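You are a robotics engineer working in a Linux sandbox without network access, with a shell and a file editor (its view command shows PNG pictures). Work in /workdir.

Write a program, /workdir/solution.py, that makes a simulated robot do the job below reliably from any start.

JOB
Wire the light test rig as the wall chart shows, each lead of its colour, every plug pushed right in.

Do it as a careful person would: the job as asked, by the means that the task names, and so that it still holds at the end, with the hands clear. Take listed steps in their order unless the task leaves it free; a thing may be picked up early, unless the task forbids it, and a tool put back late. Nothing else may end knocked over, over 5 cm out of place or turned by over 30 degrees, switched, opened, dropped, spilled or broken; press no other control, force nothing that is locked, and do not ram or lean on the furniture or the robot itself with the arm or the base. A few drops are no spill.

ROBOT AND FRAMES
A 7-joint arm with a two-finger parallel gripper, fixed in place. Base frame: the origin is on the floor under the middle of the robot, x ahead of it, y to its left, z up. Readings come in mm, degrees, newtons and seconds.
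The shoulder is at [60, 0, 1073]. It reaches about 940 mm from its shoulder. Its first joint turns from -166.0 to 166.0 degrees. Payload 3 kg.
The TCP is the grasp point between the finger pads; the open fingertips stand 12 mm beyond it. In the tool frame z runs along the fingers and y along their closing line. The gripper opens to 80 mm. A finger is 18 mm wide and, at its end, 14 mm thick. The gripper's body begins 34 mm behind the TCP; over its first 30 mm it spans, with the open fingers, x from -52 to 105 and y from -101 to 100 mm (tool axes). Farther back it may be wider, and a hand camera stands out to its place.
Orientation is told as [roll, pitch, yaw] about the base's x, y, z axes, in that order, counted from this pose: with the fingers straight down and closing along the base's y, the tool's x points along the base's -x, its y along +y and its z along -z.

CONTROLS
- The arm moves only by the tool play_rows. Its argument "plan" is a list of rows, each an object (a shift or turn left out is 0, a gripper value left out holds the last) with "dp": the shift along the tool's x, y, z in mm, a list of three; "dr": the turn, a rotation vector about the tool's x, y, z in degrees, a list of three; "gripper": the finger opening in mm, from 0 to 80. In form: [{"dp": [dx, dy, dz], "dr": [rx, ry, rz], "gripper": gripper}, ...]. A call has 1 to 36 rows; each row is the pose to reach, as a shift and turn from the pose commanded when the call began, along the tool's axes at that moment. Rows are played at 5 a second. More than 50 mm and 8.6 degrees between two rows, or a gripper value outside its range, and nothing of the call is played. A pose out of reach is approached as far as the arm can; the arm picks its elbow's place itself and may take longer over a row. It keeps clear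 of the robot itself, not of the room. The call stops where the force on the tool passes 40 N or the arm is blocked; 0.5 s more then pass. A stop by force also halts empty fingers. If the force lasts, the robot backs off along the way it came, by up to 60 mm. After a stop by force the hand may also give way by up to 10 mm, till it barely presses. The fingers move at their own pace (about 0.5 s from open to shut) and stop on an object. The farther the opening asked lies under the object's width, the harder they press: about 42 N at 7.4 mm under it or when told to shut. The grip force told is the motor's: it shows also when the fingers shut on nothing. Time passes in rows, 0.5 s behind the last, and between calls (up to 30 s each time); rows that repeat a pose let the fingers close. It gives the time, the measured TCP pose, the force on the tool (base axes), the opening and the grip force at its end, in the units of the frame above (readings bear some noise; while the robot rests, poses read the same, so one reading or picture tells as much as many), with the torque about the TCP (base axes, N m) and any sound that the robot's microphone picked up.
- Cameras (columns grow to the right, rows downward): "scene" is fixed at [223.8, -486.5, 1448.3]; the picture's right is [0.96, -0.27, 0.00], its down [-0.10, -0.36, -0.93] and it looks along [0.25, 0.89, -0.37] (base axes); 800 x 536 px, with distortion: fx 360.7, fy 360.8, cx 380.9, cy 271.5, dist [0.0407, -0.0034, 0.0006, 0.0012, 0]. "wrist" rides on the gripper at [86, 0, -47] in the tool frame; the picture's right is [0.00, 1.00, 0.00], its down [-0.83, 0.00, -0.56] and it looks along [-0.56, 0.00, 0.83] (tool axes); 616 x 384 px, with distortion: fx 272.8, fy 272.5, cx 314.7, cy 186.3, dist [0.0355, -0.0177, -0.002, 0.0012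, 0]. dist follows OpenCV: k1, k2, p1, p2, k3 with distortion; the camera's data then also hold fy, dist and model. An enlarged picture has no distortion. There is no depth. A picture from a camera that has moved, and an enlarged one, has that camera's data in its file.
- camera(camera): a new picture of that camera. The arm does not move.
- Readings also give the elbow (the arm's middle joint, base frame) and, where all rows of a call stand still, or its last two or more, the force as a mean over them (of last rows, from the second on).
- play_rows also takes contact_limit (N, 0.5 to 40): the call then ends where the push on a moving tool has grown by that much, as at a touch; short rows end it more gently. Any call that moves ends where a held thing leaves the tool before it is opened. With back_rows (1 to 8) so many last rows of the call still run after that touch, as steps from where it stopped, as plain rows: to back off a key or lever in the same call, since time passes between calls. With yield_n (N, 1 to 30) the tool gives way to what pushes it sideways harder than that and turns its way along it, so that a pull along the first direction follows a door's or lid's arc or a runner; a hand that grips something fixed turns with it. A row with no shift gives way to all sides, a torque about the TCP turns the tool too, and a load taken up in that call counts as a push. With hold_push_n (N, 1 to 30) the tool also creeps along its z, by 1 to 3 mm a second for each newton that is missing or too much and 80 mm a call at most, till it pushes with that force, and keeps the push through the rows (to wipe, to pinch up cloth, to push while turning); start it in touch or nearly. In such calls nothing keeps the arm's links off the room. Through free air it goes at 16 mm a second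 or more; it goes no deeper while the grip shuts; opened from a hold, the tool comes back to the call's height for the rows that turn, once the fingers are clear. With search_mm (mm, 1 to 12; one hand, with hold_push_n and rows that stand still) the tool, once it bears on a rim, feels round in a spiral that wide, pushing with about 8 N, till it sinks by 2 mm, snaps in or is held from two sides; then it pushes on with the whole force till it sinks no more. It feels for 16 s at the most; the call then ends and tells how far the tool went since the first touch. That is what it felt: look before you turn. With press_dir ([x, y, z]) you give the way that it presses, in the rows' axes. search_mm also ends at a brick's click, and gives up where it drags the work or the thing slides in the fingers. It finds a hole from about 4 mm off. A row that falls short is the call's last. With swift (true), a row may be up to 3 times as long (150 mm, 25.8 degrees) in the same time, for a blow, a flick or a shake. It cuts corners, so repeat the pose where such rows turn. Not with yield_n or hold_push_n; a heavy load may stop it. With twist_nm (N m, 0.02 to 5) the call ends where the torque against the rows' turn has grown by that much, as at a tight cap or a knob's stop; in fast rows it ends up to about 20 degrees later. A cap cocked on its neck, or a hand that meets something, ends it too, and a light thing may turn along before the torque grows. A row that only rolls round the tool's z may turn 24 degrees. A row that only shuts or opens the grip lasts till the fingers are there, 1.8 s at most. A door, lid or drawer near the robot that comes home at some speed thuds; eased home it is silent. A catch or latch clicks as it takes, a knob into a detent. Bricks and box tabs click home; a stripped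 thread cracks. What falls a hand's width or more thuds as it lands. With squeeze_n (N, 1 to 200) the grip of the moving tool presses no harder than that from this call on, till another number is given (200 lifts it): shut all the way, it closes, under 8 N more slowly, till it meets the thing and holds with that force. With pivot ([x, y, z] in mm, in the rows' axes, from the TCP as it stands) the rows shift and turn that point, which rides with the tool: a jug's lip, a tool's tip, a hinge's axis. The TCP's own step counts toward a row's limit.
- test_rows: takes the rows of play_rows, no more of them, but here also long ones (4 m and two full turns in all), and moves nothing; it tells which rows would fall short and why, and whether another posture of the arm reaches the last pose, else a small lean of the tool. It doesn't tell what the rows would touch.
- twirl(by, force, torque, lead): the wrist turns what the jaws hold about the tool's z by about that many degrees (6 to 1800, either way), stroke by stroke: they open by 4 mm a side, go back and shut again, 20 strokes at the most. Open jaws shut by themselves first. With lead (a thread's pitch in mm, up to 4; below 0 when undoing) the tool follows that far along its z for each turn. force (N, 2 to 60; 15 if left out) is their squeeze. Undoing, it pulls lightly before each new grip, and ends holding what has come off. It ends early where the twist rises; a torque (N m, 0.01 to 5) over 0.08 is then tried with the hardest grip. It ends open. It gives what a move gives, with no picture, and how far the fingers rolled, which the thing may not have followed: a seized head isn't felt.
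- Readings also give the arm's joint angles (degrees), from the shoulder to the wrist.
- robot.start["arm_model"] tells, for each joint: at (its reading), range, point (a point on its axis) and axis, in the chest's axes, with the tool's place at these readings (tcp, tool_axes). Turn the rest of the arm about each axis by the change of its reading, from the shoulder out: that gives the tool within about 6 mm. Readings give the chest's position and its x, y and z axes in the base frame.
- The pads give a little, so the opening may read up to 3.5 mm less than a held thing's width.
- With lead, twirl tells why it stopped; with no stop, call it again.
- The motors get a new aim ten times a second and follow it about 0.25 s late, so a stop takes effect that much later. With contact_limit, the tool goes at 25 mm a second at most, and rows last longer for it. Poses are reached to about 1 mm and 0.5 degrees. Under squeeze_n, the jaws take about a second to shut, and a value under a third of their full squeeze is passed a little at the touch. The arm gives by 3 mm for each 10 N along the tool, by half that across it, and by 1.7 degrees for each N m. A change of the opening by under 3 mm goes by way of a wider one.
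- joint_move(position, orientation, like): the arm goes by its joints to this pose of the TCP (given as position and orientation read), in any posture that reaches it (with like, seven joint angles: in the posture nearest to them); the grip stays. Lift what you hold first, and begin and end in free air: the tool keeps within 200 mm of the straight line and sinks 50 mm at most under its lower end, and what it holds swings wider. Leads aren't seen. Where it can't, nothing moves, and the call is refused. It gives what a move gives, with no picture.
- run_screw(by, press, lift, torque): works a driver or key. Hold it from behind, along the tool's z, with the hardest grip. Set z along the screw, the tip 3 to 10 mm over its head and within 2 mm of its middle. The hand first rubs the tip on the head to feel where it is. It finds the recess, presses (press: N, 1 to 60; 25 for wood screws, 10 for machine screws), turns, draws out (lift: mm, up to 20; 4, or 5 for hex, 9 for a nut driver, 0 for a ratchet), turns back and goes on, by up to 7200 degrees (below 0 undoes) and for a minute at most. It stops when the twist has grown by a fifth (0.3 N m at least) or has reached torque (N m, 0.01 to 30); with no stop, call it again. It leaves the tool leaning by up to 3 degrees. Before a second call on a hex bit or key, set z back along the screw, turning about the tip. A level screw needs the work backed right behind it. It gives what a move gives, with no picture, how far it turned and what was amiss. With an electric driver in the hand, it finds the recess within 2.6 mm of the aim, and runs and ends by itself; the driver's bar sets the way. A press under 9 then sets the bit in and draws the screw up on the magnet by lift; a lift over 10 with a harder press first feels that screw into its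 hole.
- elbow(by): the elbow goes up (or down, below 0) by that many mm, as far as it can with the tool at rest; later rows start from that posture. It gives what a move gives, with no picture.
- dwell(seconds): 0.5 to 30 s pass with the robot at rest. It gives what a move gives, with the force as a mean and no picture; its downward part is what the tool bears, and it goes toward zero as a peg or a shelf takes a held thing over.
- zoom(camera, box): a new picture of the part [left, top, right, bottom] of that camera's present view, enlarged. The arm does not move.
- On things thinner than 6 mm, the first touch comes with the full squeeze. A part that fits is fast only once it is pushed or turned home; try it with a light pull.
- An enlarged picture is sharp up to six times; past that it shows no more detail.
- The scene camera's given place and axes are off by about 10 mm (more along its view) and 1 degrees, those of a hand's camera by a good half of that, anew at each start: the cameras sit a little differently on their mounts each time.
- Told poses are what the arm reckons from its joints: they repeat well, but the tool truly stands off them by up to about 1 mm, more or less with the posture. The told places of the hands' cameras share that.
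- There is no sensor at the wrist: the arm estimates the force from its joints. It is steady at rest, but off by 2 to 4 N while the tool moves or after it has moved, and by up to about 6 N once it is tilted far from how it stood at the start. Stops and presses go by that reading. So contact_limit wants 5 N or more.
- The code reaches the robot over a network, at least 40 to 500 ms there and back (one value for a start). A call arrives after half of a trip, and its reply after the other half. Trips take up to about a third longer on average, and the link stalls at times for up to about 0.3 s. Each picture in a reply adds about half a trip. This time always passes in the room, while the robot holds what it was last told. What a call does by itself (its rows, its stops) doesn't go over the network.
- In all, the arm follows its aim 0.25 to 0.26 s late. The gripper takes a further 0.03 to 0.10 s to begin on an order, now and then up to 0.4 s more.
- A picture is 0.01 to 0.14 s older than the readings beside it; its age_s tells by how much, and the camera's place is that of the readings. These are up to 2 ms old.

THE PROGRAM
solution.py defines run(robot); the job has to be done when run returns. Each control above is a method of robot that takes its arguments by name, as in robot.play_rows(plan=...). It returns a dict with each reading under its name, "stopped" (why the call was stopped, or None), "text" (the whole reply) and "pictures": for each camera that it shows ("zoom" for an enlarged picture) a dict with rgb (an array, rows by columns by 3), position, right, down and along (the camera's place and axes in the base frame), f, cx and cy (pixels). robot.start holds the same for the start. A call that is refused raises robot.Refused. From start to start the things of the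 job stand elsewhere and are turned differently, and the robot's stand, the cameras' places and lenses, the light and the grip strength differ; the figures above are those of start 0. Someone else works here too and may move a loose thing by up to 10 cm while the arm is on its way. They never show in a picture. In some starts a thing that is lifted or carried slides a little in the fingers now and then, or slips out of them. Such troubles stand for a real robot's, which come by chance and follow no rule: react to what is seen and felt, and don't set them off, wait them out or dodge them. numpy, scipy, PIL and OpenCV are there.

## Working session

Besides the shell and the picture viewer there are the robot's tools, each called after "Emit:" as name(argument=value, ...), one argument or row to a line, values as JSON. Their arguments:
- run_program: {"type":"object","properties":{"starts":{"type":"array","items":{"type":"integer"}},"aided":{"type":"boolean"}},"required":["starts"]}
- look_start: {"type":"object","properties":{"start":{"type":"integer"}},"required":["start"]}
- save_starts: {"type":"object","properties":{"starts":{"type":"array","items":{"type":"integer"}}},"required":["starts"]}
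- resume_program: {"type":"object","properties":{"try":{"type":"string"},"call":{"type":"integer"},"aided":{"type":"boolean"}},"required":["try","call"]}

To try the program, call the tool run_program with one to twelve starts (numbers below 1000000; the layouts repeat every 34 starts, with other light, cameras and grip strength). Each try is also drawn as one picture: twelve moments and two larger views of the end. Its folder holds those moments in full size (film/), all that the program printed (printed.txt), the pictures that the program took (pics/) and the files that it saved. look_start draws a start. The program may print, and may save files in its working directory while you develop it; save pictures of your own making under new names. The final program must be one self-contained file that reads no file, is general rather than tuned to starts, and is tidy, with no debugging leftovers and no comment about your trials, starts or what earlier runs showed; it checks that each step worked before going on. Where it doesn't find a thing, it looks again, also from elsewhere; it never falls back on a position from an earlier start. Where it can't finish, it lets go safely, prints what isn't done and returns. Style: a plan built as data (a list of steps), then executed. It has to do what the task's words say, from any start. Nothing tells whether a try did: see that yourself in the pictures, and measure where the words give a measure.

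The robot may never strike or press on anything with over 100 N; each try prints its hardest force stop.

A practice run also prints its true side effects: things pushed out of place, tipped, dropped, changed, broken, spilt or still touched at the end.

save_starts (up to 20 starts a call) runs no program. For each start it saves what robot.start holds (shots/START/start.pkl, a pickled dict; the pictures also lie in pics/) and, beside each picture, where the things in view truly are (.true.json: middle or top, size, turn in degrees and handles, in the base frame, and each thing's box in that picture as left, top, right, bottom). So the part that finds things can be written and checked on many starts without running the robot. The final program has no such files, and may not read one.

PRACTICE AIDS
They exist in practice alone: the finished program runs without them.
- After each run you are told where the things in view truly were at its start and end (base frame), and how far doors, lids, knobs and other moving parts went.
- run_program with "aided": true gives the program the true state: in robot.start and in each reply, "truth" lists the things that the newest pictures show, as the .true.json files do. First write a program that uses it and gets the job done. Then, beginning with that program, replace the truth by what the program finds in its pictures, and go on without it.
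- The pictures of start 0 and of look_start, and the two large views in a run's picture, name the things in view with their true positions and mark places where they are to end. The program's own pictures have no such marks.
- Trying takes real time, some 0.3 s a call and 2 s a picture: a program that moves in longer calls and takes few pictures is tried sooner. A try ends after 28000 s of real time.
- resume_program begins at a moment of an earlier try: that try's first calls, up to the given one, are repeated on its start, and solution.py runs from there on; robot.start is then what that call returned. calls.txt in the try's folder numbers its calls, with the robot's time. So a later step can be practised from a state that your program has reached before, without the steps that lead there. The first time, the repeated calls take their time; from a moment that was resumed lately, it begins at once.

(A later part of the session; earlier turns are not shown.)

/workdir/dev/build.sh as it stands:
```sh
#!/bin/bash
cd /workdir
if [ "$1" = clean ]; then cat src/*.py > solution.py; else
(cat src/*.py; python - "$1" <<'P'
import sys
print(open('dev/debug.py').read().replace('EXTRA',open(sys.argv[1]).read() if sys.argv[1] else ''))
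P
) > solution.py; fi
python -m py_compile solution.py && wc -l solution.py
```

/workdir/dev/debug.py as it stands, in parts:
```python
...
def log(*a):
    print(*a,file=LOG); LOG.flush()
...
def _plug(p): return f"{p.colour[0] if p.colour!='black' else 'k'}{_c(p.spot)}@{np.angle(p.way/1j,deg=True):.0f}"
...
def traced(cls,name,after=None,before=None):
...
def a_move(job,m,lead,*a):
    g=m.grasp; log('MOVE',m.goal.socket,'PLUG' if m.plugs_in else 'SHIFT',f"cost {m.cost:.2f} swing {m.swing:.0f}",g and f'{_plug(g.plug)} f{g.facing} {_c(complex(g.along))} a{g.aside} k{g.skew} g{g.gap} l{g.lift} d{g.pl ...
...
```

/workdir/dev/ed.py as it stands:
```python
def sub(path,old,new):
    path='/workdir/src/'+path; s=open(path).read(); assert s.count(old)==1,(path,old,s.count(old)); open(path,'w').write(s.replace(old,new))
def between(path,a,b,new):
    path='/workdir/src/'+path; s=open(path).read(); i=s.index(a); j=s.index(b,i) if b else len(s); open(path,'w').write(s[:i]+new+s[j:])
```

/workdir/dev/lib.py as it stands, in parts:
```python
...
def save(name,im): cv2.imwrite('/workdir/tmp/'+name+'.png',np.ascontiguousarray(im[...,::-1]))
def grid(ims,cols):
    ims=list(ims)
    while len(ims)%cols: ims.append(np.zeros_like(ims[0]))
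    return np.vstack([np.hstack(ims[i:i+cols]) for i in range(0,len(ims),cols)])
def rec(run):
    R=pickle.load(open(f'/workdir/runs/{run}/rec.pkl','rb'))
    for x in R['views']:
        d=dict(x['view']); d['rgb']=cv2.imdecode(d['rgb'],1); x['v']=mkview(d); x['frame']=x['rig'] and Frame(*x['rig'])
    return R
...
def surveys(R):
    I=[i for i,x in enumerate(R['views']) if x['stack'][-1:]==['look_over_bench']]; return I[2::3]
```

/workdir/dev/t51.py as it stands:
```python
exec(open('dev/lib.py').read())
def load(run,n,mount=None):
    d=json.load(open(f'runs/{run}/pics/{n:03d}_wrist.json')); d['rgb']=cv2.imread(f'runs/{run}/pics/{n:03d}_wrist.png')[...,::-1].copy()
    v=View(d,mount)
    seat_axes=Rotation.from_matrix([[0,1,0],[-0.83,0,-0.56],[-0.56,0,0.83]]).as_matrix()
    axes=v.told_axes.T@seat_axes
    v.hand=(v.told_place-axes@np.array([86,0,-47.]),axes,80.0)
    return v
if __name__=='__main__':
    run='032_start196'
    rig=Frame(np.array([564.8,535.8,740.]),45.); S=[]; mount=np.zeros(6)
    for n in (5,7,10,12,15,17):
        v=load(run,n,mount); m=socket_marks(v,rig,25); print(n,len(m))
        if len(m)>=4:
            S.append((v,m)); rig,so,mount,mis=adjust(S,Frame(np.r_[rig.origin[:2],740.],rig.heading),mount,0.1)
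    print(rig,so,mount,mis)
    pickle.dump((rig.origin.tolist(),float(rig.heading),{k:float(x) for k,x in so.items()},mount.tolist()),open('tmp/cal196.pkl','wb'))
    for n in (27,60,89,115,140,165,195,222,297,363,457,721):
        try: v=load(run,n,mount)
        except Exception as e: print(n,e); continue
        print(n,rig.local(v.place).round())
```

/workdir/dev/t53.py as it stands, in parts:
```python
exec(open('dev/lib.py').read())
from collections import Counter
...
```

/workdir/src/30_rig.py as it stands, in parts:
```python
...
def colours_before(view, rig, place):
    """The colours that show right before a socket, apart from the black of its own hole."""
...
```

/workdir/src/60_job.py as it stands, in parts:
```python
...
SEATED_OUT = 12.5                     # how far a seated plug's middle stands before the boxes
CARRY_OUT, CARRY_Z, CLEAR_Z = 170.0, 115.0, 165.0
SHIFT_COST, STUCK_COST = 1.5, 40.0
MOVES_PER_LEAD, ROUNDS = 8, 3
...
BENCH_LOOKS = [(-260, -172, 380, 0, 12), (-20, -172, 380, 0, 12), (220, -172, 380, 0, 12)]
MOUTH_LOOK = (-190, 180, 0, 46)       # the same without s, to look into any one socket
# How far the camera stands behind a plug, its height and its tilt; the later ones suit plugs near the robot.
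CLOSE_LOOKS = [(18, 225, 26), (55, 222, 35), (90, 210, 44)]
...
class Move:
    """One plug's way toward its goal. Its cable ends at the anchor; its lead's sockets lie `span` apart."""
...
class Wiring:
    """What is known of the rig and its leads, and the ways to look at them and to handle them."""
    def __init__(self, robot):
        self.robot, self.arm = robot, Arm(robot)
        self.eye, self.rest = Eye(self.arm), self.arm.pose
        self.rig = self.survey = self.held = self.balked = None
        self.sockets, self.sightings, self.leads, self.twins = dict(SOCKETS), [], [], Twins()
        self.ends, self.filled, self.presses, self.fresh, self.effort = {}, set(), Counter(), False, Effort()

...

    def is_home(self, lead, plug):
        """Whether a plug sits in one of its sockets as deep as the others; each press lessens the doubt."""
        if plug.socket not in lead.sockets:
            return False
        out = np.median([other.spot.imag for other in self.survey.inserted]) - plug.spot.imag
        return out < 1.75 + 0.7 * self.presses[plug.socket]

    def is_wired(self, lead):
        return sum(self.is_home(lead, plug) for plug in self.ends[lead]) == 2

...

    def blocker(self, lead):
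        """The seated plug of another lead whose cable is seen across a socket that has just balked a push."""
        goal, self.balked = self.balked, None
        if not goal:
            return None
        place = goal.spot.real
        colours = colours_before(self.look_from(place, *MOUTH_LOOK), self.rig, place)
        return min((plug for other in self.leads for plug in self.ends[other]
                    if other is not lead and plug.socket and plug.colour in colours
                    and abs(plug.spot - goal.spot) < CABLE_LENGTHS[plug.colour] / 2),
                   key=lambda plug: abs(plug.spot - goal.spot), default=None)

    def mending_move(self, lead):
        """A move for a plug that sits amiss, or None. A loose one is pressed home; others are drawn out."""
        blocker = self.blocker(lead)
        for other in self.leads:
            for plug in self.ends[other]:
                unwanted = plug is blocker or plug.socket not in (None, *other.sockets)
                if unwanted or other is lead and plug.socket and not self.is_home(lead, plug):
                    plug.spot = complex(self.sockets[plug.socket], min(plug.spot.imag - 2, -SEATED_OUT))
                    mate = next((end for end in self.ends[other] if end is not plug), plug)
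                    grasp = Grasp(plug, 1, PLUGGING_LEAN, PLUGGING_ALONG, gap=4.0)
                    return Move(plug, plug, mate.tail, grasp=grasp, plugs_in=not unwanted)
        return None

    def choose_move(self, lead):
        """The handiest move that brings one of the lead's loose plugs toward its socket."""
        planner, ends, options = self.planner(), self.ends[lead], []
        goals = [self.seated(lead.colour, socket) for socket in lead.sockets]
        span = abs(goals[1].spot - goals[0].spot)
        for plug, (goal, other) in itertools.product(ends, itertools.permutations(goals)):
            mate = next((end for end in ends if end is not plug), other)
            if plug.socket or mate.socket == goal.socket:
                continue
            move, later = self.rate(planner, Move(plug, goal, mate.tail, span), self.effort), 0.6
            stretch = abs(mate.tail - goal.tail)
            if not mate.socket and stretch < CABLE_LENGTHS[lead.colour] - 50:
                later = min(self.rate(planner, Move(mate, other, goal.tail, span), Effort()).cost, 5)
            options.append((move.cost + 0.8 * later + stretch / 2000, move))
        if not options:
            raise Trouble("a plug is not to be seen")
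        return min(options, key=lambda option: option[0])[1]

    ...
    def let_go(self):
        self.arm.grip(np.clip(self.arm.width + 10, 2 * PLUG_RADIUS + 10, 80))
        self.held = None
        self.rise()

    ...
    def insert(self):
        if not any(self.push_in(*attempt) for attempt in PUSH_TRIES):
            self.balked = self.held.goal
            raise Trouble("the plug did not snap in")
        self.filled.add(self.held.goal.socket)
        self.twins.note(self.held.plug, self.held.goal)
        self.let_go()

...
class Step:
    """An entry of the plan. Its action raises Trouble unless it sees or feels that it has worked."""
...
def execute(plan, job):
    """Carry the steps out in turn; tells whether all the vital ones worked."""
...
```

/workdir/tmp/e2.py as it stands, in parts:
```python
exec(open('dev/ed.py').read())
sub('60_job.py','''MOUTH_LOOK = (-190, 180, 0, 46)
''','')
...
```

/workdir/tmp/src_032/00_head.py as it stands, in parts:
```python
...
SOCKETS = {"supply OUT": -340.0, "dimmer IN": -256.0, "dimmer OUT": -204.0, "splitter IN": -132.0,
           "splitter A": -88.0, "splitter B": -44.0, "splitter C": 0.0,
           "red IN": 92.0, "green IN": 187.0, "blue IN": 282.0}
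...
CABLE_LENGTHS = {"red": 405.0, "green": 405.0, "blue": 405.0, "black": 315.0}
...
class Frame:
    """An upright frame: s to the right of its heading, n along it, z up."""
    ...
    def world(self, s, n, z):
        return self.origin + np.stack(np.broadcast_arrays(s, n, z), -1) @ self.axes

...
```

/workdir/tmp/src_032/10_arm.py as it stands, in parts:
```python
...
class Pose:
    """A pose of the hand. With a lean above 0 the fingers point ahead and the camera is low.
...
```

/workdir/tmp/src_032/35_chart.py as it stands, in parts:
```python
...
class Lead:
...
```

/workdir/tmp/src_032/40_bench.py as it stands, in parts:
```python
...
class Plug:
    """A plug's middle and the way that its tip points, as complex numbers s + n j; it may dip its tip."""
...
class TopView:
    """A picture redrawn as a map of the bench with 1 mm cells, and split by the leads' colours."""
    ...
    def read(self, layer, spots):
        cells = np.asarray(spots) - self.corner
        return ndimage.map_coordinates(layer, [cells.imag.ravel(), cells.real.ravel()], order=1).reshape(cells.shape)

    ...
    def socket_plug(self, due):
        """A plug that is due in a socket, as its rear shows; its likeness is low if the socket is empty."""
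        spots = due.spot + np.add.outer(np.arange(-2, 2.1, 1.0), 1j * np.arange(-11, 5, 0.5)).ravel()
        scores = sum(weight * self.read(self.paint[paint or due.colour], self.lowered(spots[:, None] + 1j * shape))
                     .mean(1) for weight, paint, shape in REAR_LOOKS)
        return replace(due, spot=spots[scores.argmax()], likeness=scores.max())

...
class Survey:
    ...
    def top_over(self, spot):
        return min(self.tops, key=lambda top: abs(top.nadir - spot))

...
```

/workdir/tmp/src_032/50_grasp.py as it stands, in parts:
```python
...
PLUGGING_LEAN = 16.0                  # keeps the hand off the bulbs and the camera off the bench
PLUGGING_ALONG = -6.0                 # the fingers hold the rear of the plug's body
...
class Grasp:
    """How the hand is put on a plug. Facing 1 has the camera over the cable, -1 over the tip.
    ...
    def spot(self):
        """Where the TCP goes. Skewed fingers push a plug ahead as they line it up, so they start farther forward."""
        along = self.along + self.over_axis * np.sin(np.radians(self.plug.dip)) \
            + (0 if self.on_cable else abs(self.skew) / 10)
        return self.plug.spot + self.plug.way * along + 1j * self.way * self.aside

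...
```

View /workdir/tmp/a.png

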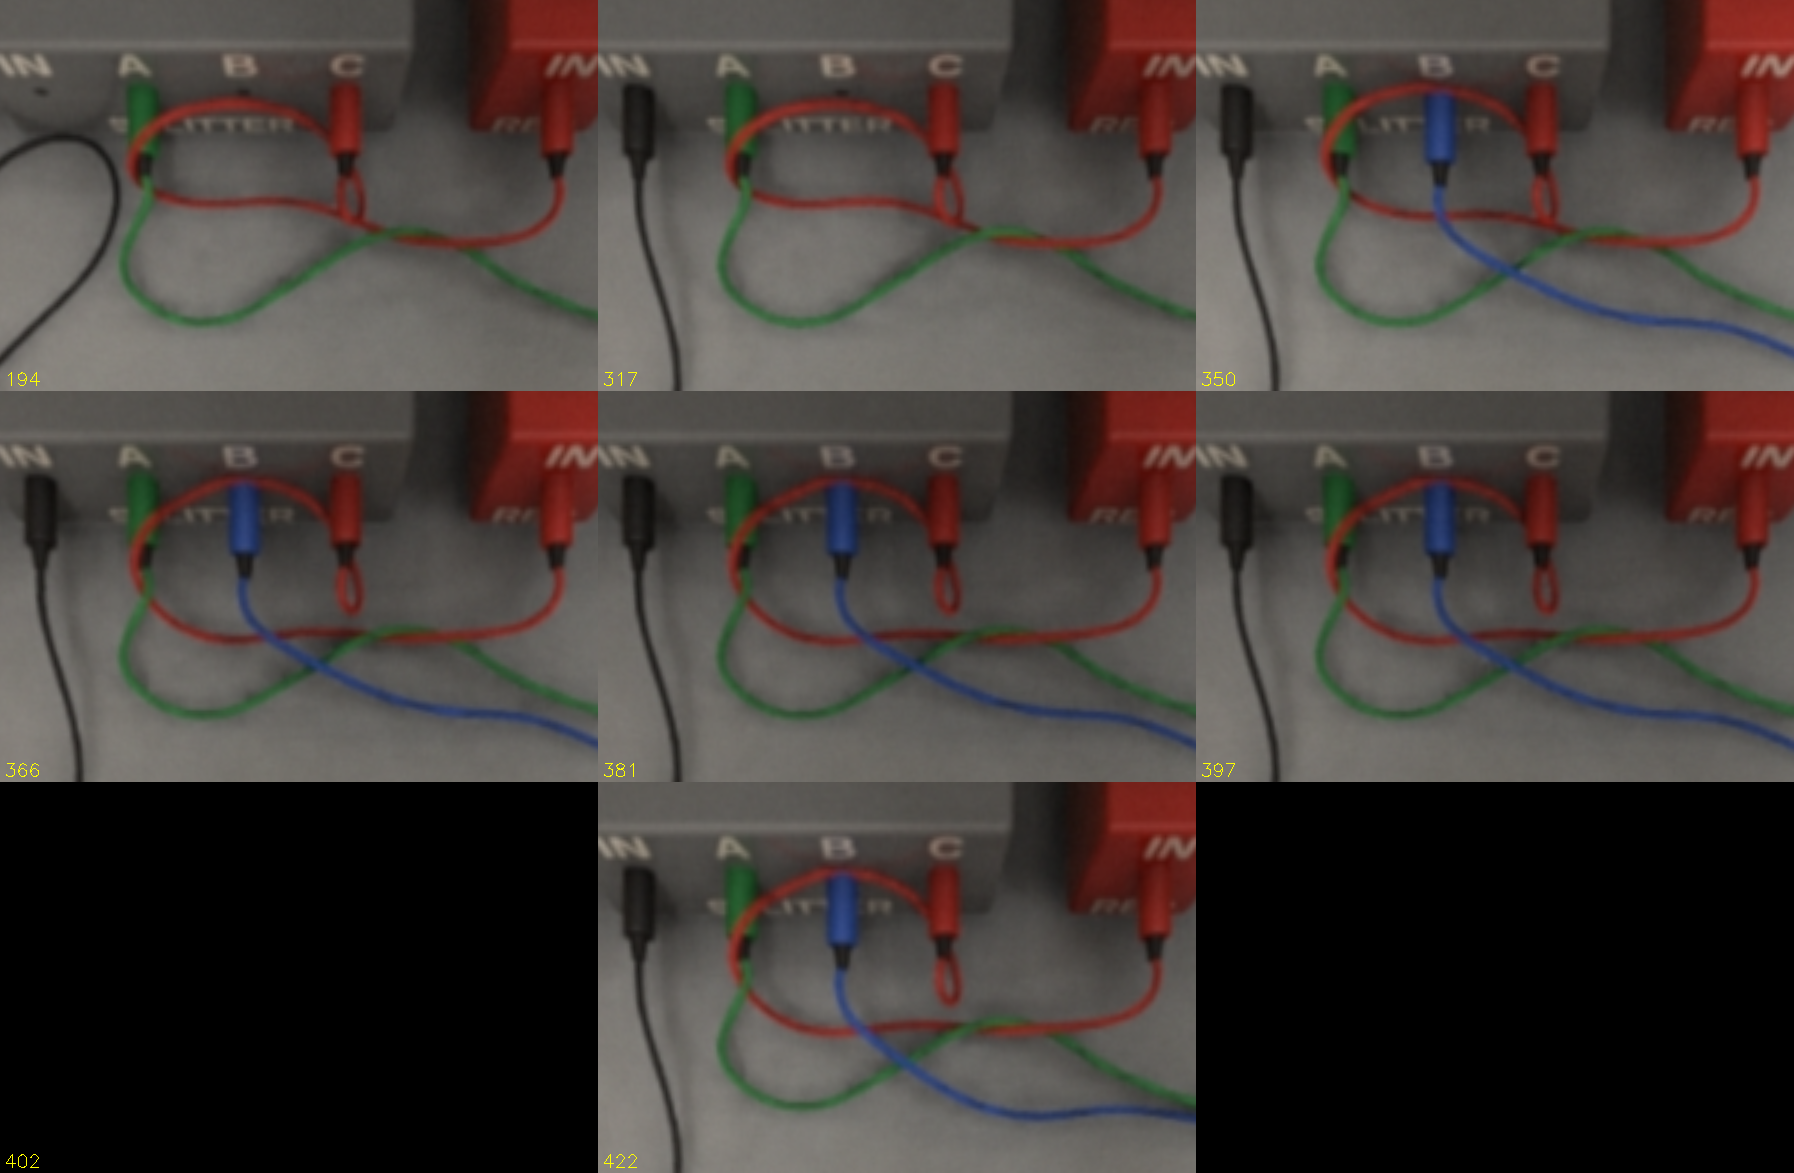

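```bash
cd /workdir && cat > dev/t55.py <<'E'
exec(open('dev/lib.py').read())
from multiprocessing import Pool
col={'supply OUT':'black','dimmer IN':'black','dimmer OUT':'black','splitter IN':'black','splitter A':'green','splitter B':'blue','splitter C':'red','red IN':'red','green IN':'green','blue IN':'blue'}
def one(d):
    run=d.split('/')[1]; R=rec(run); rig=Frame(*R['rig']); out=[]
    for i in surveys(R)[1:]:
        xs=R['views'][i-2:i+1]; tops=[TopView(x['v'],rig) for x in xs]; seated=xs[-1]['seated']
        found={}
        for k in seated:
            due=Plug(col[k],complex(R['sockets'][k],-SEATED_OUT),1j,socket=k)
            found[k]=max((t.socket_plug(due) for t in tops if abs((t.nadir-due.spot).real)<175),key=lambda p:p.likeness)
        med=np.median([p.spot.imag for p in found.values()]) if found else 0
        for k,p in found.items(): out.append(('in',run,i,k,med-p.spot.imag,p.likeness,p.spot.imag))
        for k,s in R['sockets'].items():
            if k not in seated:
                t=min(tops,key=lambda t:abs(t.nadir.real-s))
                out.append(('empty',run,i,k,colours_before(t.view,rig,s)-{col[k]}))
    return out
if __name__=='__main__':
    with Pool(2) as P: O=sum(P.map(one,sorted(glob.glob('runs/0[12][78]_start*/rec.pkl'))),[])
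    pickle.dump(O,open('tmp/t55.pkl','wb'))
    I=[o for o in O if o[0]=='in']; print(len(I),sorted(Counter(round(o[4]*4)/4 for o in I).items()))
    for o in I:
        if o[4]>=1.5 or o[5]<0.65: print(o)
    E=[o for o in O if o[0]=='empty']; print(len(E))
    for o in E:
        if o[4]: print(o)
E
time python3 dev/t55.py; awk '{d=$2-p; p=$2; if ($4=="camera") printf "c%s ",$1; else printf "%s:%.1f ",$1,d}' runs/034_start213/calls.txt; python3 - <<'E'
exec(open('dev/lib.py').read())
ims=[]
for run,ns in (('034_start213',(349,351,353)),('034_start217',(311,314,316)),('034_start218',(306,308,310))):
    for n in ns:
        im=cv2.imread(f'runs/{run}/pics/{n:03d}_wrist.png')[...,::-1].copy(); cv2.putText(im,f'{run[-3:]} {n}',(4,20),0,.7,(255,255,0),2); ims.append(im)
save('a',grid(ims,3))
E
```

```text
2461 [(-2.5, 1), (-2.25, 1), (-2.0, 1), (-1.75, 5), (-1.5, 15), (-1.25, 5), (-1.0, 96), (-0.75, 33), (-0.5, 370), (-0.25, 155), (0.0, 1120), (0.25, 134), (0.5, 333), (0.75, 55), (1.0, 99), (1.25, 5), (1.5, 9), (1.75, 1), (2.0, 3), (3.0, 1), (3.25, 1), (5.0, 1), (5.5, 1), (12.0, 7), (12.25, 3), (12.5, 6)]
('in', '018_start116', 37, 'red IN', np.float64(1.5), np.float64(1.026359674926785), np.float64(-11.5))
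('in', '018_start117', 43, 'splitter IN', np.float64(3.0), np.float32(0.6708332), np.float64(-13.5))
('in', '018_start117', 47, 'splitter IN', np.float64(5.0), np.float32(0.5666985), np.float64(-15.5))
('in', '018_start120', 73, 'splitter IN', np.float64(1.5), np.float32(1.1258147), np.float64(-12.0))
('in', '027_start124', 41, 'dimmer OUT', np.float64(1.5), np.float32(1.1197721), np.float64(-12.0))
('in', '027_start128', 63, 'splitter A', np.float64(0.5), np.float64(0.648682567962495), np.float64(-11.5))
('in', '027_start130', 68, 'green IN', np.float64(12.0), np.float64(0.0), np.float64(-23.5))
('in', '027_start132', 75, 'splitter C', np.float64(12.5), np.float64(0.0), np.float64(-23.5))
('in', '027_start132', 75, 'red IN', np.float64(12.5), np.float64(0.0), np.float64(-23.5))
('in', '027_start132', 81, 'splitter C', np.float64(12.25), np.float64(0.0), np.float64(-23.5))
('in', '027_start132', 81, 'red IN', np.float64(12.25), np.float64(0.0), np.float64(-23.5))
('in', '027_start132', 87, 'splitter C', np.float64(12.0), np.float64(0.0), np.float64(-23.5))
('in', '027_start132', 87, 'red IN', np.float64(12.0), np.float64(0.0), np.float64(-23.5))
('in', '027_start132', 93, 'splitter C', np.float64(12.5), np.float64(0.0), np.float64(-23.5))
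('in', '027_start132', 93, 'red IN', np.float64(12.5), np.float64(0.0), np.float64(-23.5))
('in', '027_start132', 99, 'splitter C', np.float64(12.5), np.float64(0.0), np.float64(-23.5))
('in', '027_start132', 99, 'red IN', np.float64(12.5), np.float64(0.0), np.float64(-23.5))
('in', '027_start132', 105, 'splitter C', np.float64(12.0), np.float64(0.0), np.float64(-23.5))
('in', '027_start132', 105, 'red IN', np.float64(12.0), np.float64(0.0), np.float64(-23.5))
('in', '027_start132', 109, 'splitter C', np.float64(12.0), np.float64(0.0), np.float64(-23.5))
('in', '027_start132', 109, 'red IN', np.float64(12.0), np.float64(0.0), np.float64(-23.5))
('in', '027_start132', 115, 'splitter C', np.float64(12.25), np.float64(0.0), np.float64(-23.5))
('in', '027_start135', 41, 'splitter IN', np.float64(1.75), np.float32(1.0677139), np.float64(-11.5))
('in', '028_start139', 39, 'splitter IN', np.float64(2.0), np.float32(1.0518142), np.float64(-11.0))
('in', '028_start139', 51, 'red IN', np.float64(2.0), np.float64(0.9476711759412244), np.float64(-11.5))
('in', '028_start139', 82, 'red IN', np.float64(1.5), np.float64(0.9789114704995846), np.float64(-11.5))
('in', '028_start141', 64, 'green IN', np.float64(1.5), np.float64(1.029826010559598), np.float64(-12.0))
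('in', '028_start141', 86, 'splitter C', np.float64(3.25), np.float64(0.5744278155439171), np.float64(-14.0))
('in', '028_start141', 89, 'splitter C', np.float64(5.5), np.float64(0.5392476978741394), np.float64(-16.5))
('in', '028_start141', 92, 'splitter C', np.float64(-1.5), np.float64(0.5234269988832996), np.float64(-9.0))
('in', '028_start141', 92, 'green IN', np.float64(1.5), np.float64(1.0337510438514483), np.float64(-12.0))
('in', '028_start161', 81, 'green IN', np.float64(2.0), np.float64(1.0037835687124947), np.float64(-13.0))
('in', '028_start161', 84, 'green IN', np.float64(1.5), np.float64(1.0782900835350122), np.float64(-12.5))
('in', '028_start161', 90, 'green IN', np.float64(1.5), np.float64(1.0636447247081033), np.float64(-12.0))
('in', '028_start168', 85, 'supply OUT', np.float64(1.5), np.float32(1.1520607), np.float64(-12.5))
2379
('empty', '018_start117', 13, 'splitter A', {'red'})
('empty', '018_start117', 19, 'splitter A', {'red'})
('empty', '018_start117', 25, 'splitter A', {'red'})
('empty', '018_start117', 31, 'splitter A', {'red'})
('empty', '027_start127', 13, 'green IN', {'blue'})
('empty', '027_start127', 19, 'green IN', {'blue'})
('empty', '027_start127', 25, 'green IN', {'blue'})
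('empty', '027_start127', 31, 'green IN', {'blue'})
('empty', '027_start127', 37, 'green IN', {'blue'})
('empty', '027_start127', 43, 'green IN', {'blue'})
('empty', '027_start127', 49, 'green IN', {'blue'})
('empty', '027_start128', 45, 'splitter B', {'red'})
('empty', '027_start128', 51, 'splitter B', {'red'})
('empty', '027_start128', 57, 'splitter B', {'red'})
('empty', '027_start128', 63, 'splitter B', {'red'})
('empty', '027_start128', 69, 'splitter B', {'red'})
('empty', '027_start128', 73, 'splitter B', {'red'})
('empty', '027_start128', 81, 'splitter B', {'red'})
('empty', '028_start161', 13, 'green IN', {'blue'})
('empty', '028_start161', 19, 'green IN', {'blue'})
('empty', '028_start161', 25, 'green IN', {'blue'})
('empty', '028_start161', 31, 'green IN', {'blue'})
('empty', '028_start161', 35, 'green IN', {'blue'})
('empty', '028_start161', 41, 'green IN', {'blue'})
('empty', '028_start161', 47, 'green IN', {'blue'})
('empty', '028_start161', 53, 'green IN', {'blue'})
1:2.3 c2 3:2.1 c4 5:4.3 c6 7:2.9 c8 9:2.6 c10 11:3.9 c12 13:2.9 c14 15:3.1 16:1.3 c17 18:3.3 c19 20:2.8 c21 22:2.6 c23 24:5.3 25:3.5 26:1.7 27:3.4 28:2.0 c29 30:2.7 c31 32:2.6 c33 34:6.9 c35 36:2.2 c37 38:3.3 39:3.0 40:1.8 41:2.1 42:6.2 43:2.3 44:2.6 45:7.5 46:1.8 47:1.3 48:1.8 49:1.7 50:2.3 51:1.9 c52 53:2.7 c54 55:2.5 c56 57:6.8 c58 59:2.2 c60 61:3.4 62:2.9 63:1.8 64:2.2 65:6.2 66:2.4 67:2.4 68:8.2 69:1.8 70:1.4 71:1.8 72:1.8 73:2.4 74:1.9 c75 76:2.5 c77 78:2.7 c79 80:7.1 81:3.0 c82 83:2.3 c84 85:3.2 86:2.9 87:2.0 88:2.1 89:6.1 90:3.1 91:2.3 92:2.7 93:9.9 94:1.6 95:1.4 96:1.7 97:1.8 98:2.3 99:2.3 c100 101:2.9 c102 103:2.5 c104 105:6.6 106:2.6 c107 108:2.2 c109 110:3.2 111:2.9 112:1.8 113:2.1 114:6.0 115:2.6 116:2.3 117:2.4 118:3.9 119:1.6 120:1.3 121:1.8 122:1.7 123:2.4 124:2.1 c125 126:2.7 c127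 128:2.8 c129 130:7.6 131:1.4 c132 133:2.4 c134 135:3.2 136:2.7 137:1.8 138:2.6 139:6.2 140:1.8 141:2.3 142:2.8 143:8.1 144:1.8 145:1.3 146:1.8 147:1.8 148:2.3 149:2.5 c150 151:2.8 c152 153:2.5 c154 155:5.7 c156 157:2.7 158:3.0 159:1.7 160:2.2 161:4.3 162:2.0 163:2.3 164:1.8 165:1.3 166:1.8 167:2.0 168:2.7 c169 170:2.8 c171 172:2.8 c173 174:4.7 c175 176:2.2 c177 178:3.4 179:3.0 180:1.7 181:2.2 182:4.6 183:2.4 184:2.5 185:7.9 186:1.7 187:1.4 188:2.1 189:1.8 190:2.4 191:1.8 c192 193:2.7 c194 195:2.6 c196 197:7.2 c198 199:2.3 c200 201:3.1 202:2.8 203:1.8 204:2.1 205:6.4 206:2.3 207:2.4 208:4.2 209:1.8 210:1.3 211:1.9 212:1.7 213:2.5 214:2.6 c215 216:2.8 c217 218:2.6 c219 220:3.7 c221 222:2.9 223:3.0 224:1.7 225:2.2 226:6.4 227:1.9 228:2.4 229:1.7 230:1.4 231:1.7 232:2.0 233:4.4 c234 235:2.6 c236 237:2.6 c238 239:5.0 c240 241:2.2 c242 243:3.4 244:2.8 245:1.9 246:2.2 247:5.1 248:2.4 249:2.6 250:4.1 251:1.7 252:1.4 253:1.8 254:1.8 255:2.6 256:2.0 c257 258:2.5 c259 260:2.5 c261 262:6.8 263:1.8 c264 265:2.2 c266 267:3.2 268:2.8 269:1.8 270:2.2 271:6.1 272:1.8 273:2.3 274:2.5 275:3.9 276:1.8 277:1.4 278:1.7 279:1.8 280:2.4 281:2.1 c282 283:2.7 c284 285:2.6 c286 287:6.0 c288 289:2.3 c290 291:3.2 292:3.0 293:1.7 294:2.2 295:6.4 296:2.3 297:2.4 298:3.8 299:1.8 300:1.4 301:1.7 302:1.8 303:2.5 304:1.9 c305 306:2.5 c307 308:2.8 c309 310:3.3 
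real	0m56.314s
user	1m38.115s
sys	0m2.385s
```

View /workdir/tmp/a.png

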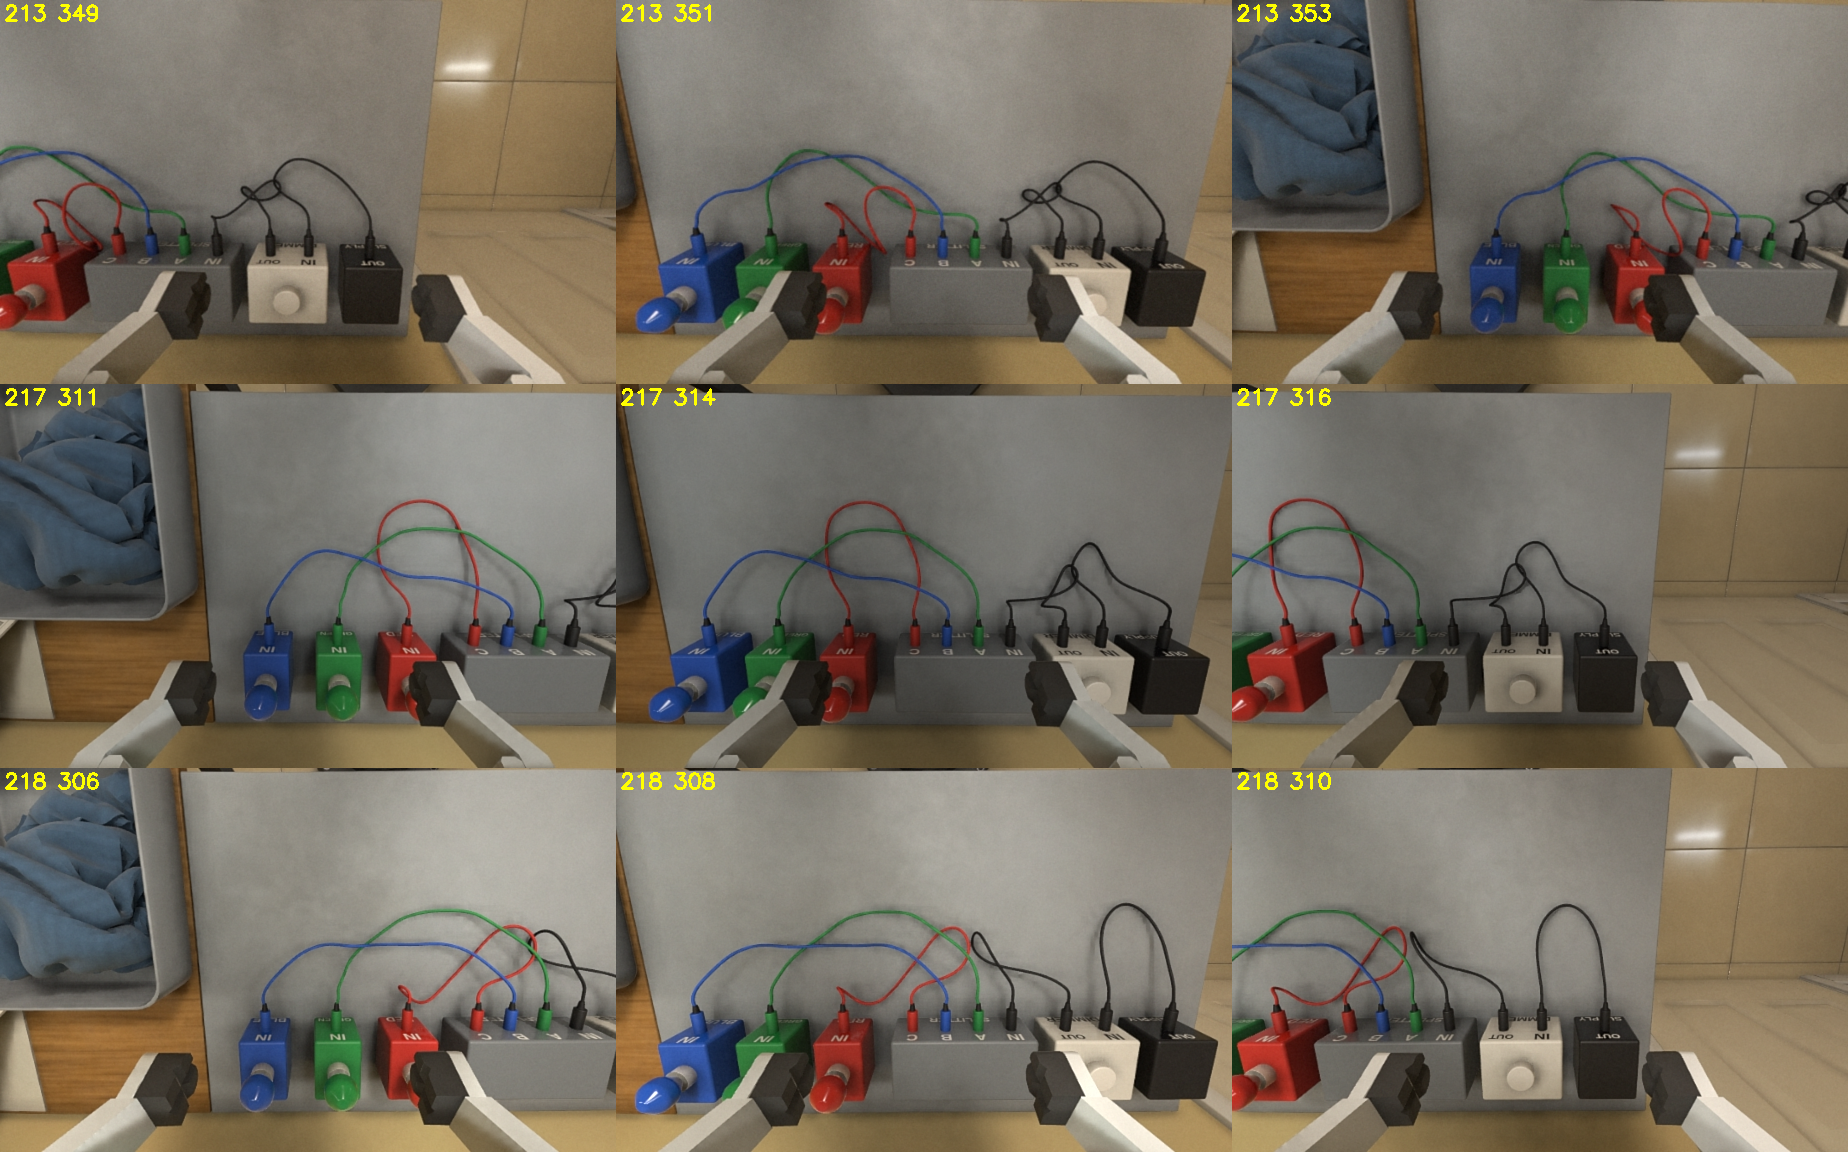

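```bash
cd /workdir && cat > tmp/e3.py <<'E'
exec(open('dev/ed.py').read())
sub('60_job.py','''MOUTH_LOOK = (-190, 180, 0, 46)       # the same without s, to look into any one socket
''','')
sub('60_job.py','''self.held = self.balked = None''','''self.held = None''')
sub('60_job.py','''            self.balked = self.held.goal
''','')
sub('60_job.py','''SHIFT_COST, STUCK_COST''','''PLAINLY_SEEN = 0.8                    # the likeness of a seated plug whose rear no cable hides
SHIFT_COST, STUCK_COST''')
between('60_job.py','''    def is_home(self''','''    def is_wired(''','''    def stands_out(self, plug):
        """Whether a plug is not as deep in as the others. A half-hidden one is trusted more with each press."""
        presses = self.presses[plug.socket]
        leeway = 1.75 + 0.7 * (min(presses, 1) if plug.likeness > PLAINLY_SEEN else presses)
        return np.median([other.spot.imag for other in self.survey.inserted]) - plug.spot.imag >= leeway

''')
sub('60_job.py','''        return sum(self.is_home(lead, plug) for plug in self.ends[lead]) == 2''',
'''        return sum(plug.socket in lead.sockets and not self.stands_out(plug) for plug in self.ends[lead]) == 2''')
between('60_job.py','''    def blocker(self''','''    def choose_move(''','''    def blocker(self, lead):
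        """The seated plug of another lead whose cable is seen across an empty socket of this one, or None."""
        found = []
        for socket in set(lead.sockets) - {plug.socket for plug in self.survey.inserted}:
            place = self.sockets[socket]
            colours = colours_before(self.survey.top_over(place).view, self.rig, place)
            found += [(abs(plug.spot - place) / CABLE_LENGTHS[plug.colour], plug) for plug in self.survey.inserted
                      if plug.colour in colours and plug not in self.ends[lead]]
        return next((plug for along, plug in sorted(found, key=lambda hit: hit[0]) if along < 0.5), None)

    def mending_move(self, lead):
        """A move for a plug that sits amiss, or None. One that stands out is pressed home; if it is
        jammed, in a wrong socket or in this lead's way, it is drawn out.
        """
        blocker = self.blocker(lead)
        for other, plug in ((other, plug) for other in self.leads for plug in self.ends[other] if plug.socket):
            loose = other is lead and self.stands_out(plug)
            jammed = loose and self.presses[plug.socket] and plug.likeness > PLAINLY_SEEN
            unwanted = jammed or plug is blocker or plug.socket not in other.sockets
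            if loose or unwanted:
                plug.spot = complex(self.sockets[plug.socket], min(plug.spot.imag - 2, -SEATED_OUT))
                mate = next((end for end in self.ends[other] if end is not plug), plug)
                grasp = Grasp(plug, 1, PLUGGING_LEAN, PLUGGING_ALONG, gap=4.0)
                return Move(plug, plug, mate.tail, grasp=grasp, plugs_in=not unwanted)
        return None

''')
sub('60_job.py','''        self.filled.add(self.held.goal.socket)
''','''        self.filled.add(self.held.goal.socket)
        self.presses[self.held.goal.socket] = 0
''')
E
python3 tmp/e3.py && sed -i "s/colours_before(t.view,rig,s)-{col\[k\]}/colours_before(t.view,rig,s)-({col[k]}-{'black'} if 'IN' in k else set())/" dev/t55.py && python3 dev/t55.py | grep -v "^('in'" ; cat > dev/t56.py <<'E'
exec(open('dev/t51.py').read().split("if __name__")[0])
col={'supply OUT':'black','dimmer IN':'black','dimmer OUT':'black','splitter IN':'black','splitter A':'green','splitter B':'blue','splitter C':'red','red IN':'red','green IN':'green','blue IN':'blue'}
for run,cal,ns in (('034_start264','264',(194,220,244,317,350,366,381,397,422)),('032_start196','196',(195,222,246,297,318,363,409,453,497,542,587,629,674,717,737))):
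    o,h,so,mount=pickle.load(open(f'tmp/cal{cal}.pkl','rb')); rig=Frame(np.array(o),h)
    for n in ns:
        v=load(run,n,np.array(mount)); t=TopView(v,rig)
        P=[t.socket_plug(Plug(col[k],complex(so[k],-12.5),1j,socket=k)) for k in ('splitter A','splitter B','splitter C','red IN')]
        print(run,n,colours_before(v,rig,so['splitter B']),[(round(float(p.likeness),2),float(p.spot.imag)) for p in P])
E
python3 dev/t56.py; cat runs/034_start213/printed.txt
```

```text
2461 [(-2.5, 1), (-2.25, 1), (-2.0, 1), (-1.75, 5), (-1.5, 15), (-1.25, 5), (-1.0, 96), (-0.75, 33), (-0.5, 370), (-0.25, 155), (0.0, 1120), (0.25, 134), (0.5, 333), (0.75, 55), (1.0, 99), (1.25, 5), (1.5, 9), (1.75, 1), (2.0, 3), (3.0, 1), (3.25, 1), (5.0, 1), (5.5, 1), (12.0, 7), (12.25, 3), (12.5, 6)]
2379
('empty', '018_start117', 13, 'splitter A', {'red'})
('empty', '018_start117', 19, 'splitter A', {'red'})
('empty', '018_start117', 25, 'splitter A', {'red'})
('empty', '018_start117', 31, 'splitter A', {'red'})
('empty', '027_start126', 39, 'splitter C', {'red'})
('empty', '027_start127', 13, 'green IN', {'blue'})
('empty', '027_start127', 19, 'green IN', {'blue'})
('empty', '027_start127', 25, 'green IN', {'blue'})
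('empty', '027_start127', 31, 'green IN', {'blue'})
('empty', '027_start127', 37, 'green IN', {'blue'})
('empty', '027_start127', 43, 'green IN', {'blue'})
('empty', '027_start127', 49, 'green IN', {'blue'})
('empty', '027_start128', 45, 'splitter B', {'red'})
('empty', '027_start128', 51, 'splitter B', {'red'})
('empty', '027_start128', 57, 'splitter B', {'red'})
('empty', '027_start128', 63, 'splitter B', {'red'})
('empty', '027_start128', 69, 'splitter B', {'red'})
('empty', '027_start128', 73, 'splitter B', {'red'})
('empty', '027_start128', 81, 'splitter B', {'red'})
('empty', '027_start135', 50, 'splitter C', {'red'})
('empty', '028_start161', 13, 'green IN', {'blue'})
('empty', '028_start161', 19, 'green IN', {'blue'})
('empty', '028_start161', 25, 'green IN', {'blue'})
('empty', '028_start161', 31, 'green IN', {'blue'})
('empty', '028_start161', 35, 'green IN', {'blue'})
('empty', '028_start161', 41, 'green IN', {'blue'})
('empty', '028_start161', 47, 'green IN', {'blue'})
('empty', '028_start161', 53, 'green IN', {'blue'})
034_start264 194 {'red'} [(0.71, -11.5), (0.0, -23.5), (0.97, -11.0), (1.06, -11.0)]
034_start264 220 {'red'} [(0.71, -11.5), (0.0, -23.5), (0.94, -11.0), (1.07, -11.0)]
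034_start264 244 {'red'} [(0.74, -11.0), (0.0, -23.5), (0.96, -10.5), (1.06, -11.0)]
034_start264 317 {'red'} [(0.74, -11.5), (0.0, -23.5), (0.97, -10.5), (1.05, -11.0)]
034_start264 350 {'red', 'blue'} [(0.75, -11.0), (0.97, -14.5), (0.99, -10.5), (1.03, -11.0)]
034_start264 366 {'red', 'blue'} [(0.56, -11.0), (1.05, -14.5), (0.96, -10.5), (1.06, -11.0)]
034_start264 381 {'red', 'blue'} [(0.61, -12.0), (1.0, -15.0), (1.02, -10.5), (1.05, -11.0)]
034_start264 397 {'red', 'blue'} [(0.59, -11.5), (1.0, -14.5), (1.01, -11.0), (1.06, -11.0)]
034_start264 422 {'red', 'blue'} [(0.61, -11.5), (1.01, -14.5), (0.97, -11.0), (1.05, -11.5)]
032_start196 195 {'red'} [(0.61, -11.5), (0.0, -23.5), (0.87, -10.5), (0.95, -11.5)]
032_start196 222 {'red'} [(0.63, -10.5), (0.0, -23.5), (0.81, -10.5), (0.9, -10.5)]
032_start196 246 {'red'} [(0.62, -11.0), (0.0, -23.5), (0.84, -11.0), (0.94, -11.0)]
032_start196 297 {'red'} [(0.6, -11.0), (0.0, -23.5), (0.83, -10.5), (0.96, -11.0)]
032_start196 318 {'red'} [(0.61, -11.0), (0.0, -23.5), (0.79, -10.0), (0.91, -11.0)]
032_start196 363 {'red'} [(0.57, -11.0), (0.0, -23.5), (0.97, -10.5), (1.0, -11.0)]
032_start196 409 {'red'} [(0.7, -11.0), (0.0, -23.5), (0.76, -10.5), (0.93, -11.0)]
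032_start196 453 {'red'} [(0.59, -11.5), (0.0, -23.5), (0.85, -10.5), (0.98, -11.0)]
032_start196 497 {'red'} [(0.47, -12.0), (0.0, -23.5), (0.93, -10.5), (1.0, -11.0)]
032_start196 542 {'red'} [(0.63, -11.0), (0.0, -23.5), (0.83, -10.5), (0.97, -11.0)]
032_start196 587 {'red'} [(0.57, -11.0), (0.0, -23.5), (0.82, -10.5), (0.96, -11.0)]
032_start196 629 {'red'} [(0.55, -11.5), (0.0, -23.5), (0.9, -10.5), (1.01, -11.0)]
032_start196 674 {'red'} [(0.55, -11.0), (0.0, -23.5), (0.88, -10.5), (1.0, -11.0)]
032_start196 717 {'red'} [(0.56, -11.5), (0.02, -23.5), (0.96, -10.5), (0.98, -11.0)]
032_start196 737 set() [(1.01, -13.5), (0.0, -23.5), (0.94, -11.0), (0.95, -10.5)]
The rig is wired as the chart shows.
```

View /workdir/runs/034_start213/film.png

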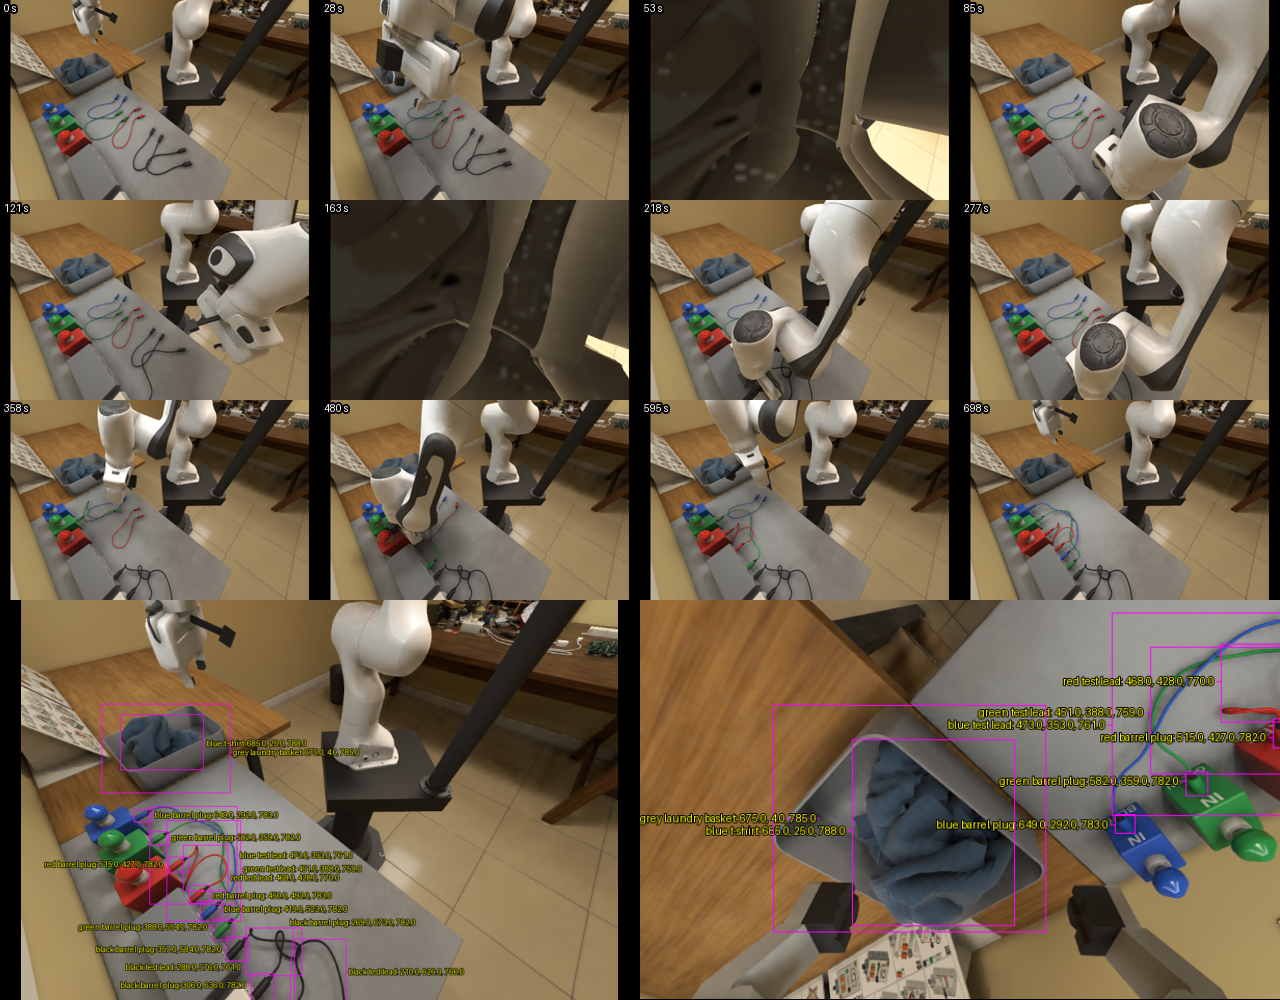

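```bash
cd /workdir && cat > dev/ex6.py <<'E'
traced(Wiring,'blocker',lambda job,r,*a: r and log('BLOCKER',_plug(r),r.socket))
traced(Wiring,'mending_move',lambda job,m,*a: m and a_move(job,m,None))
def _run(robot):
    job=Wiring(robot); CTX['job']=job
    o,h,so,mount=CAL
    job.rig=Frame(np.array(o),h); job.sockets=so; job.eye.mount=np.array(mount)
    job.leads=[Lead('black',('supply OUT','dimmer IN')),Lead('black',('dimmer OUT','splitter IN')),Lead('red',('splitter C','red IN')),Lead('green',('splitter A','green IN')),Lead('blue',('splitter B','blue IN'))]
    job.filled=set(SOCKETS)-{'blue IN'}
    job.rest=Pose(job.rig.world(0,-200,330),job.rig.heading)
    execute([Step('x',partial(job.wire,job.leads[i])) for i in (4,3,2,0,1,4,3,2,0,1)]+[Step('w',job.withdraw)],job)
    print([job.is_wired(l) for l in job.leads])
E
python3 - <<'E'
import pickle
open('/workdir/tmp/ex6.py','w').write('CAL='+repr(pickle.load(open('/workdir/tmp/cal264.pkl','rb')))+'\n'+open('/workdir/dev/ex6.py').read())
E
dev/build.sh tmp/ex6.py
cat > dev/t57.py <<'E'
exec(open('dev/t55.py').read().split("def one")[0])
def one(d):
    run=d.split('/')[1]; R=rec(run); rig=Frame(*R['rig']); out=[]
    for i in surveys(R)[1:]:
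        xs=R['views'][i-2:i+1]; tops=[TopView(x['v'],rig) for x in xs]; seated=xs[-1]['seated']
        for k in set(SOCKETS)-set(seated):
            due=Plug(col[k],complex(R['sockets'][k],-SEATED_OUT),1j,socket=k)
            p=max((t.socket_plug(due) for t in tops if abs((t.nadir-due.spot).real)<175),key=lambda p:p.likeness)
            out.append((round(float(p.likeness),2),run,i,k))
    return out
if __name__=='__main__':
    with Pool(2) as P: O=sum(P.map(one,sorted(glob.glob('runs/0[12][78]_start*/rec.pkl'))),[])
    print(len(O),sorted(Counter(round(o[0],1) for o in O).items())); print(sorted(O)[-25:])
E
python3 dev/t57.py
```

```text
1489 solution.py
2379 [(0.0, 1917), (0.1, 103), (0.2, 203), (0.3, 103), (0.4, 24), (0.5, 20), (0.6, 5), (0.7, 4)]
[(0.48, '018_start122', 25, 'splitter IN'), (0.48, '028_start162', 13, 'splitter IN'), (0.49, '018_start122', 13, 'splitter IN'), (0.49, '028_start162', 29, 'splitter IN'), (0.5, '018_start122', 19, 'splitter IN'), (0.5, '028_start162', 17, 'splitter IN'), (0.5, '028_start168', 13, 'splitter IN'), (0.5, '028_start168', 19, 'splitter IN'), (0.51, '028_start160', 19, 'dimmer IN'), (0.51, '028_start162', 23, 'splitter IN'), (0.52, '018_start114', 19, 'splitter IN'), (0.52, '018_start123', 13, 'splitter IN'), (0.52, '028_start134', 25, 'splitter IN'), (0.53, '028_start146', 13, 'dimmer IN'), (0.54, '018_start114', 25, 'splitter IN'), (0.54, '027_start128', 13, 'splitter IN'), (0.55, '018_start114', 13, 'splitter IN'), (0.56, '027_start128', 23, 'splitter IN'), (0.57, '018_start105', 13, 'splitter IN'), (0.57, '027_start128', 17, 'splitter IN'), (0.64, '028_start168', 25, 'splitter IN'), (0.65, '027_start128', 33, 'splitter IN'), (0.66, '027_start128', 39, 'splitter IN'), (0.67, '027_start128', 29, 'splitter IN'), (0.67, '027_start128',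 45, 'splitter IN')]
```

Emit:
resume_program(
  try="034_start264",
  call=300,
  aided=true,
)

```text
start 264: the program ran to its end; ended at 1125 s after 177 calls; force stops 0; side effects: none; picture: runs/035_start264/film.png
truly, at the start (base frame, mm): black test lead middle [188.0, 641.0, 743.0]; black barrel plug middle [102.0, 590.0, 747.0], turned 136.0 degrees; black barrel plug middle [139.0, 554.0, 747.0], turned 136.0 degrees; black test lead middle [415.0, 608.0, 743.0]; black barrel plug middle [315.0, 619.0, 747.0], turned 99.0 degrees; black barrel plug middle [325.0, 568.0, 747.0], turned 99.0 degrees; green test lead middle [613.0, 429.0, 743.0]; green barrel plug middle [550.0, 365.0, 747.0], turned 171.0 degrees; green barrel plug middle [601.0, 357.0, 747.0], turned 171.0 degrees; blue test lead middle [656.0, 243.0, 743.0]; blue barrel plug middle [588.0, 143.0, 747.0], turned 158.0 degrees; blue barrel plug middle [636.0, 124.0, 747.0], turned 158.0 degrees; red test lead middle [476.0, 537.0, 743.0]; red barrel plug middle [373.0, 485.0, 747.0], turned 169.0 degrees; red barrel plug middle [424.0, 475.0, 747.0], turned 169.0 degrees
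truly, at the end (base frame, mm): black test lead middle [281.0, 670.0, 762.0]; black barrel plug middle [375.0, 708.0, 782.0], turned -45.0 degrees; black barrel plug middle [316.0, 767.0, 782.0], turned -45.0 degrees; black test lead middle [376.0, 576.0, 762.0]; black barrel plug middle [462.0, 620.0, 782.0], turned -45.0 degrees; black barrel plug middle [412.0, 671.0, 782.0], turned -44.0 degrees; green test lead middle [543.0, 460.0, 757.0]; green barrel plug middle [688.0, 395.0, 782.0], turned -45.0 degrees; green barrel plug middle [494.0, 588.0, 782.0], turned -42.0 degrees; blue test lead middle [607.0, 400.0, 763.0]; blue barrel plug middle [755.0, 327.0, 781.0], turned -47.0 degrees; blue barrel plug middle [525.0, 558.0, 782.0], turned -45.0 degrees; red test lead middle [532.0, 518.0, 771.0]; red barrel plug middle [556.0, 527.0, 782.0], turned -46.0 degrees; red barrel plug middle [621.0, 462.0, 782.0], turned -45.0 degrees
red lead from splitter C to red IN: the fingers closed to 0.0 mm, not on what they were to grip; looking again
[True, True, True, True, True]
```

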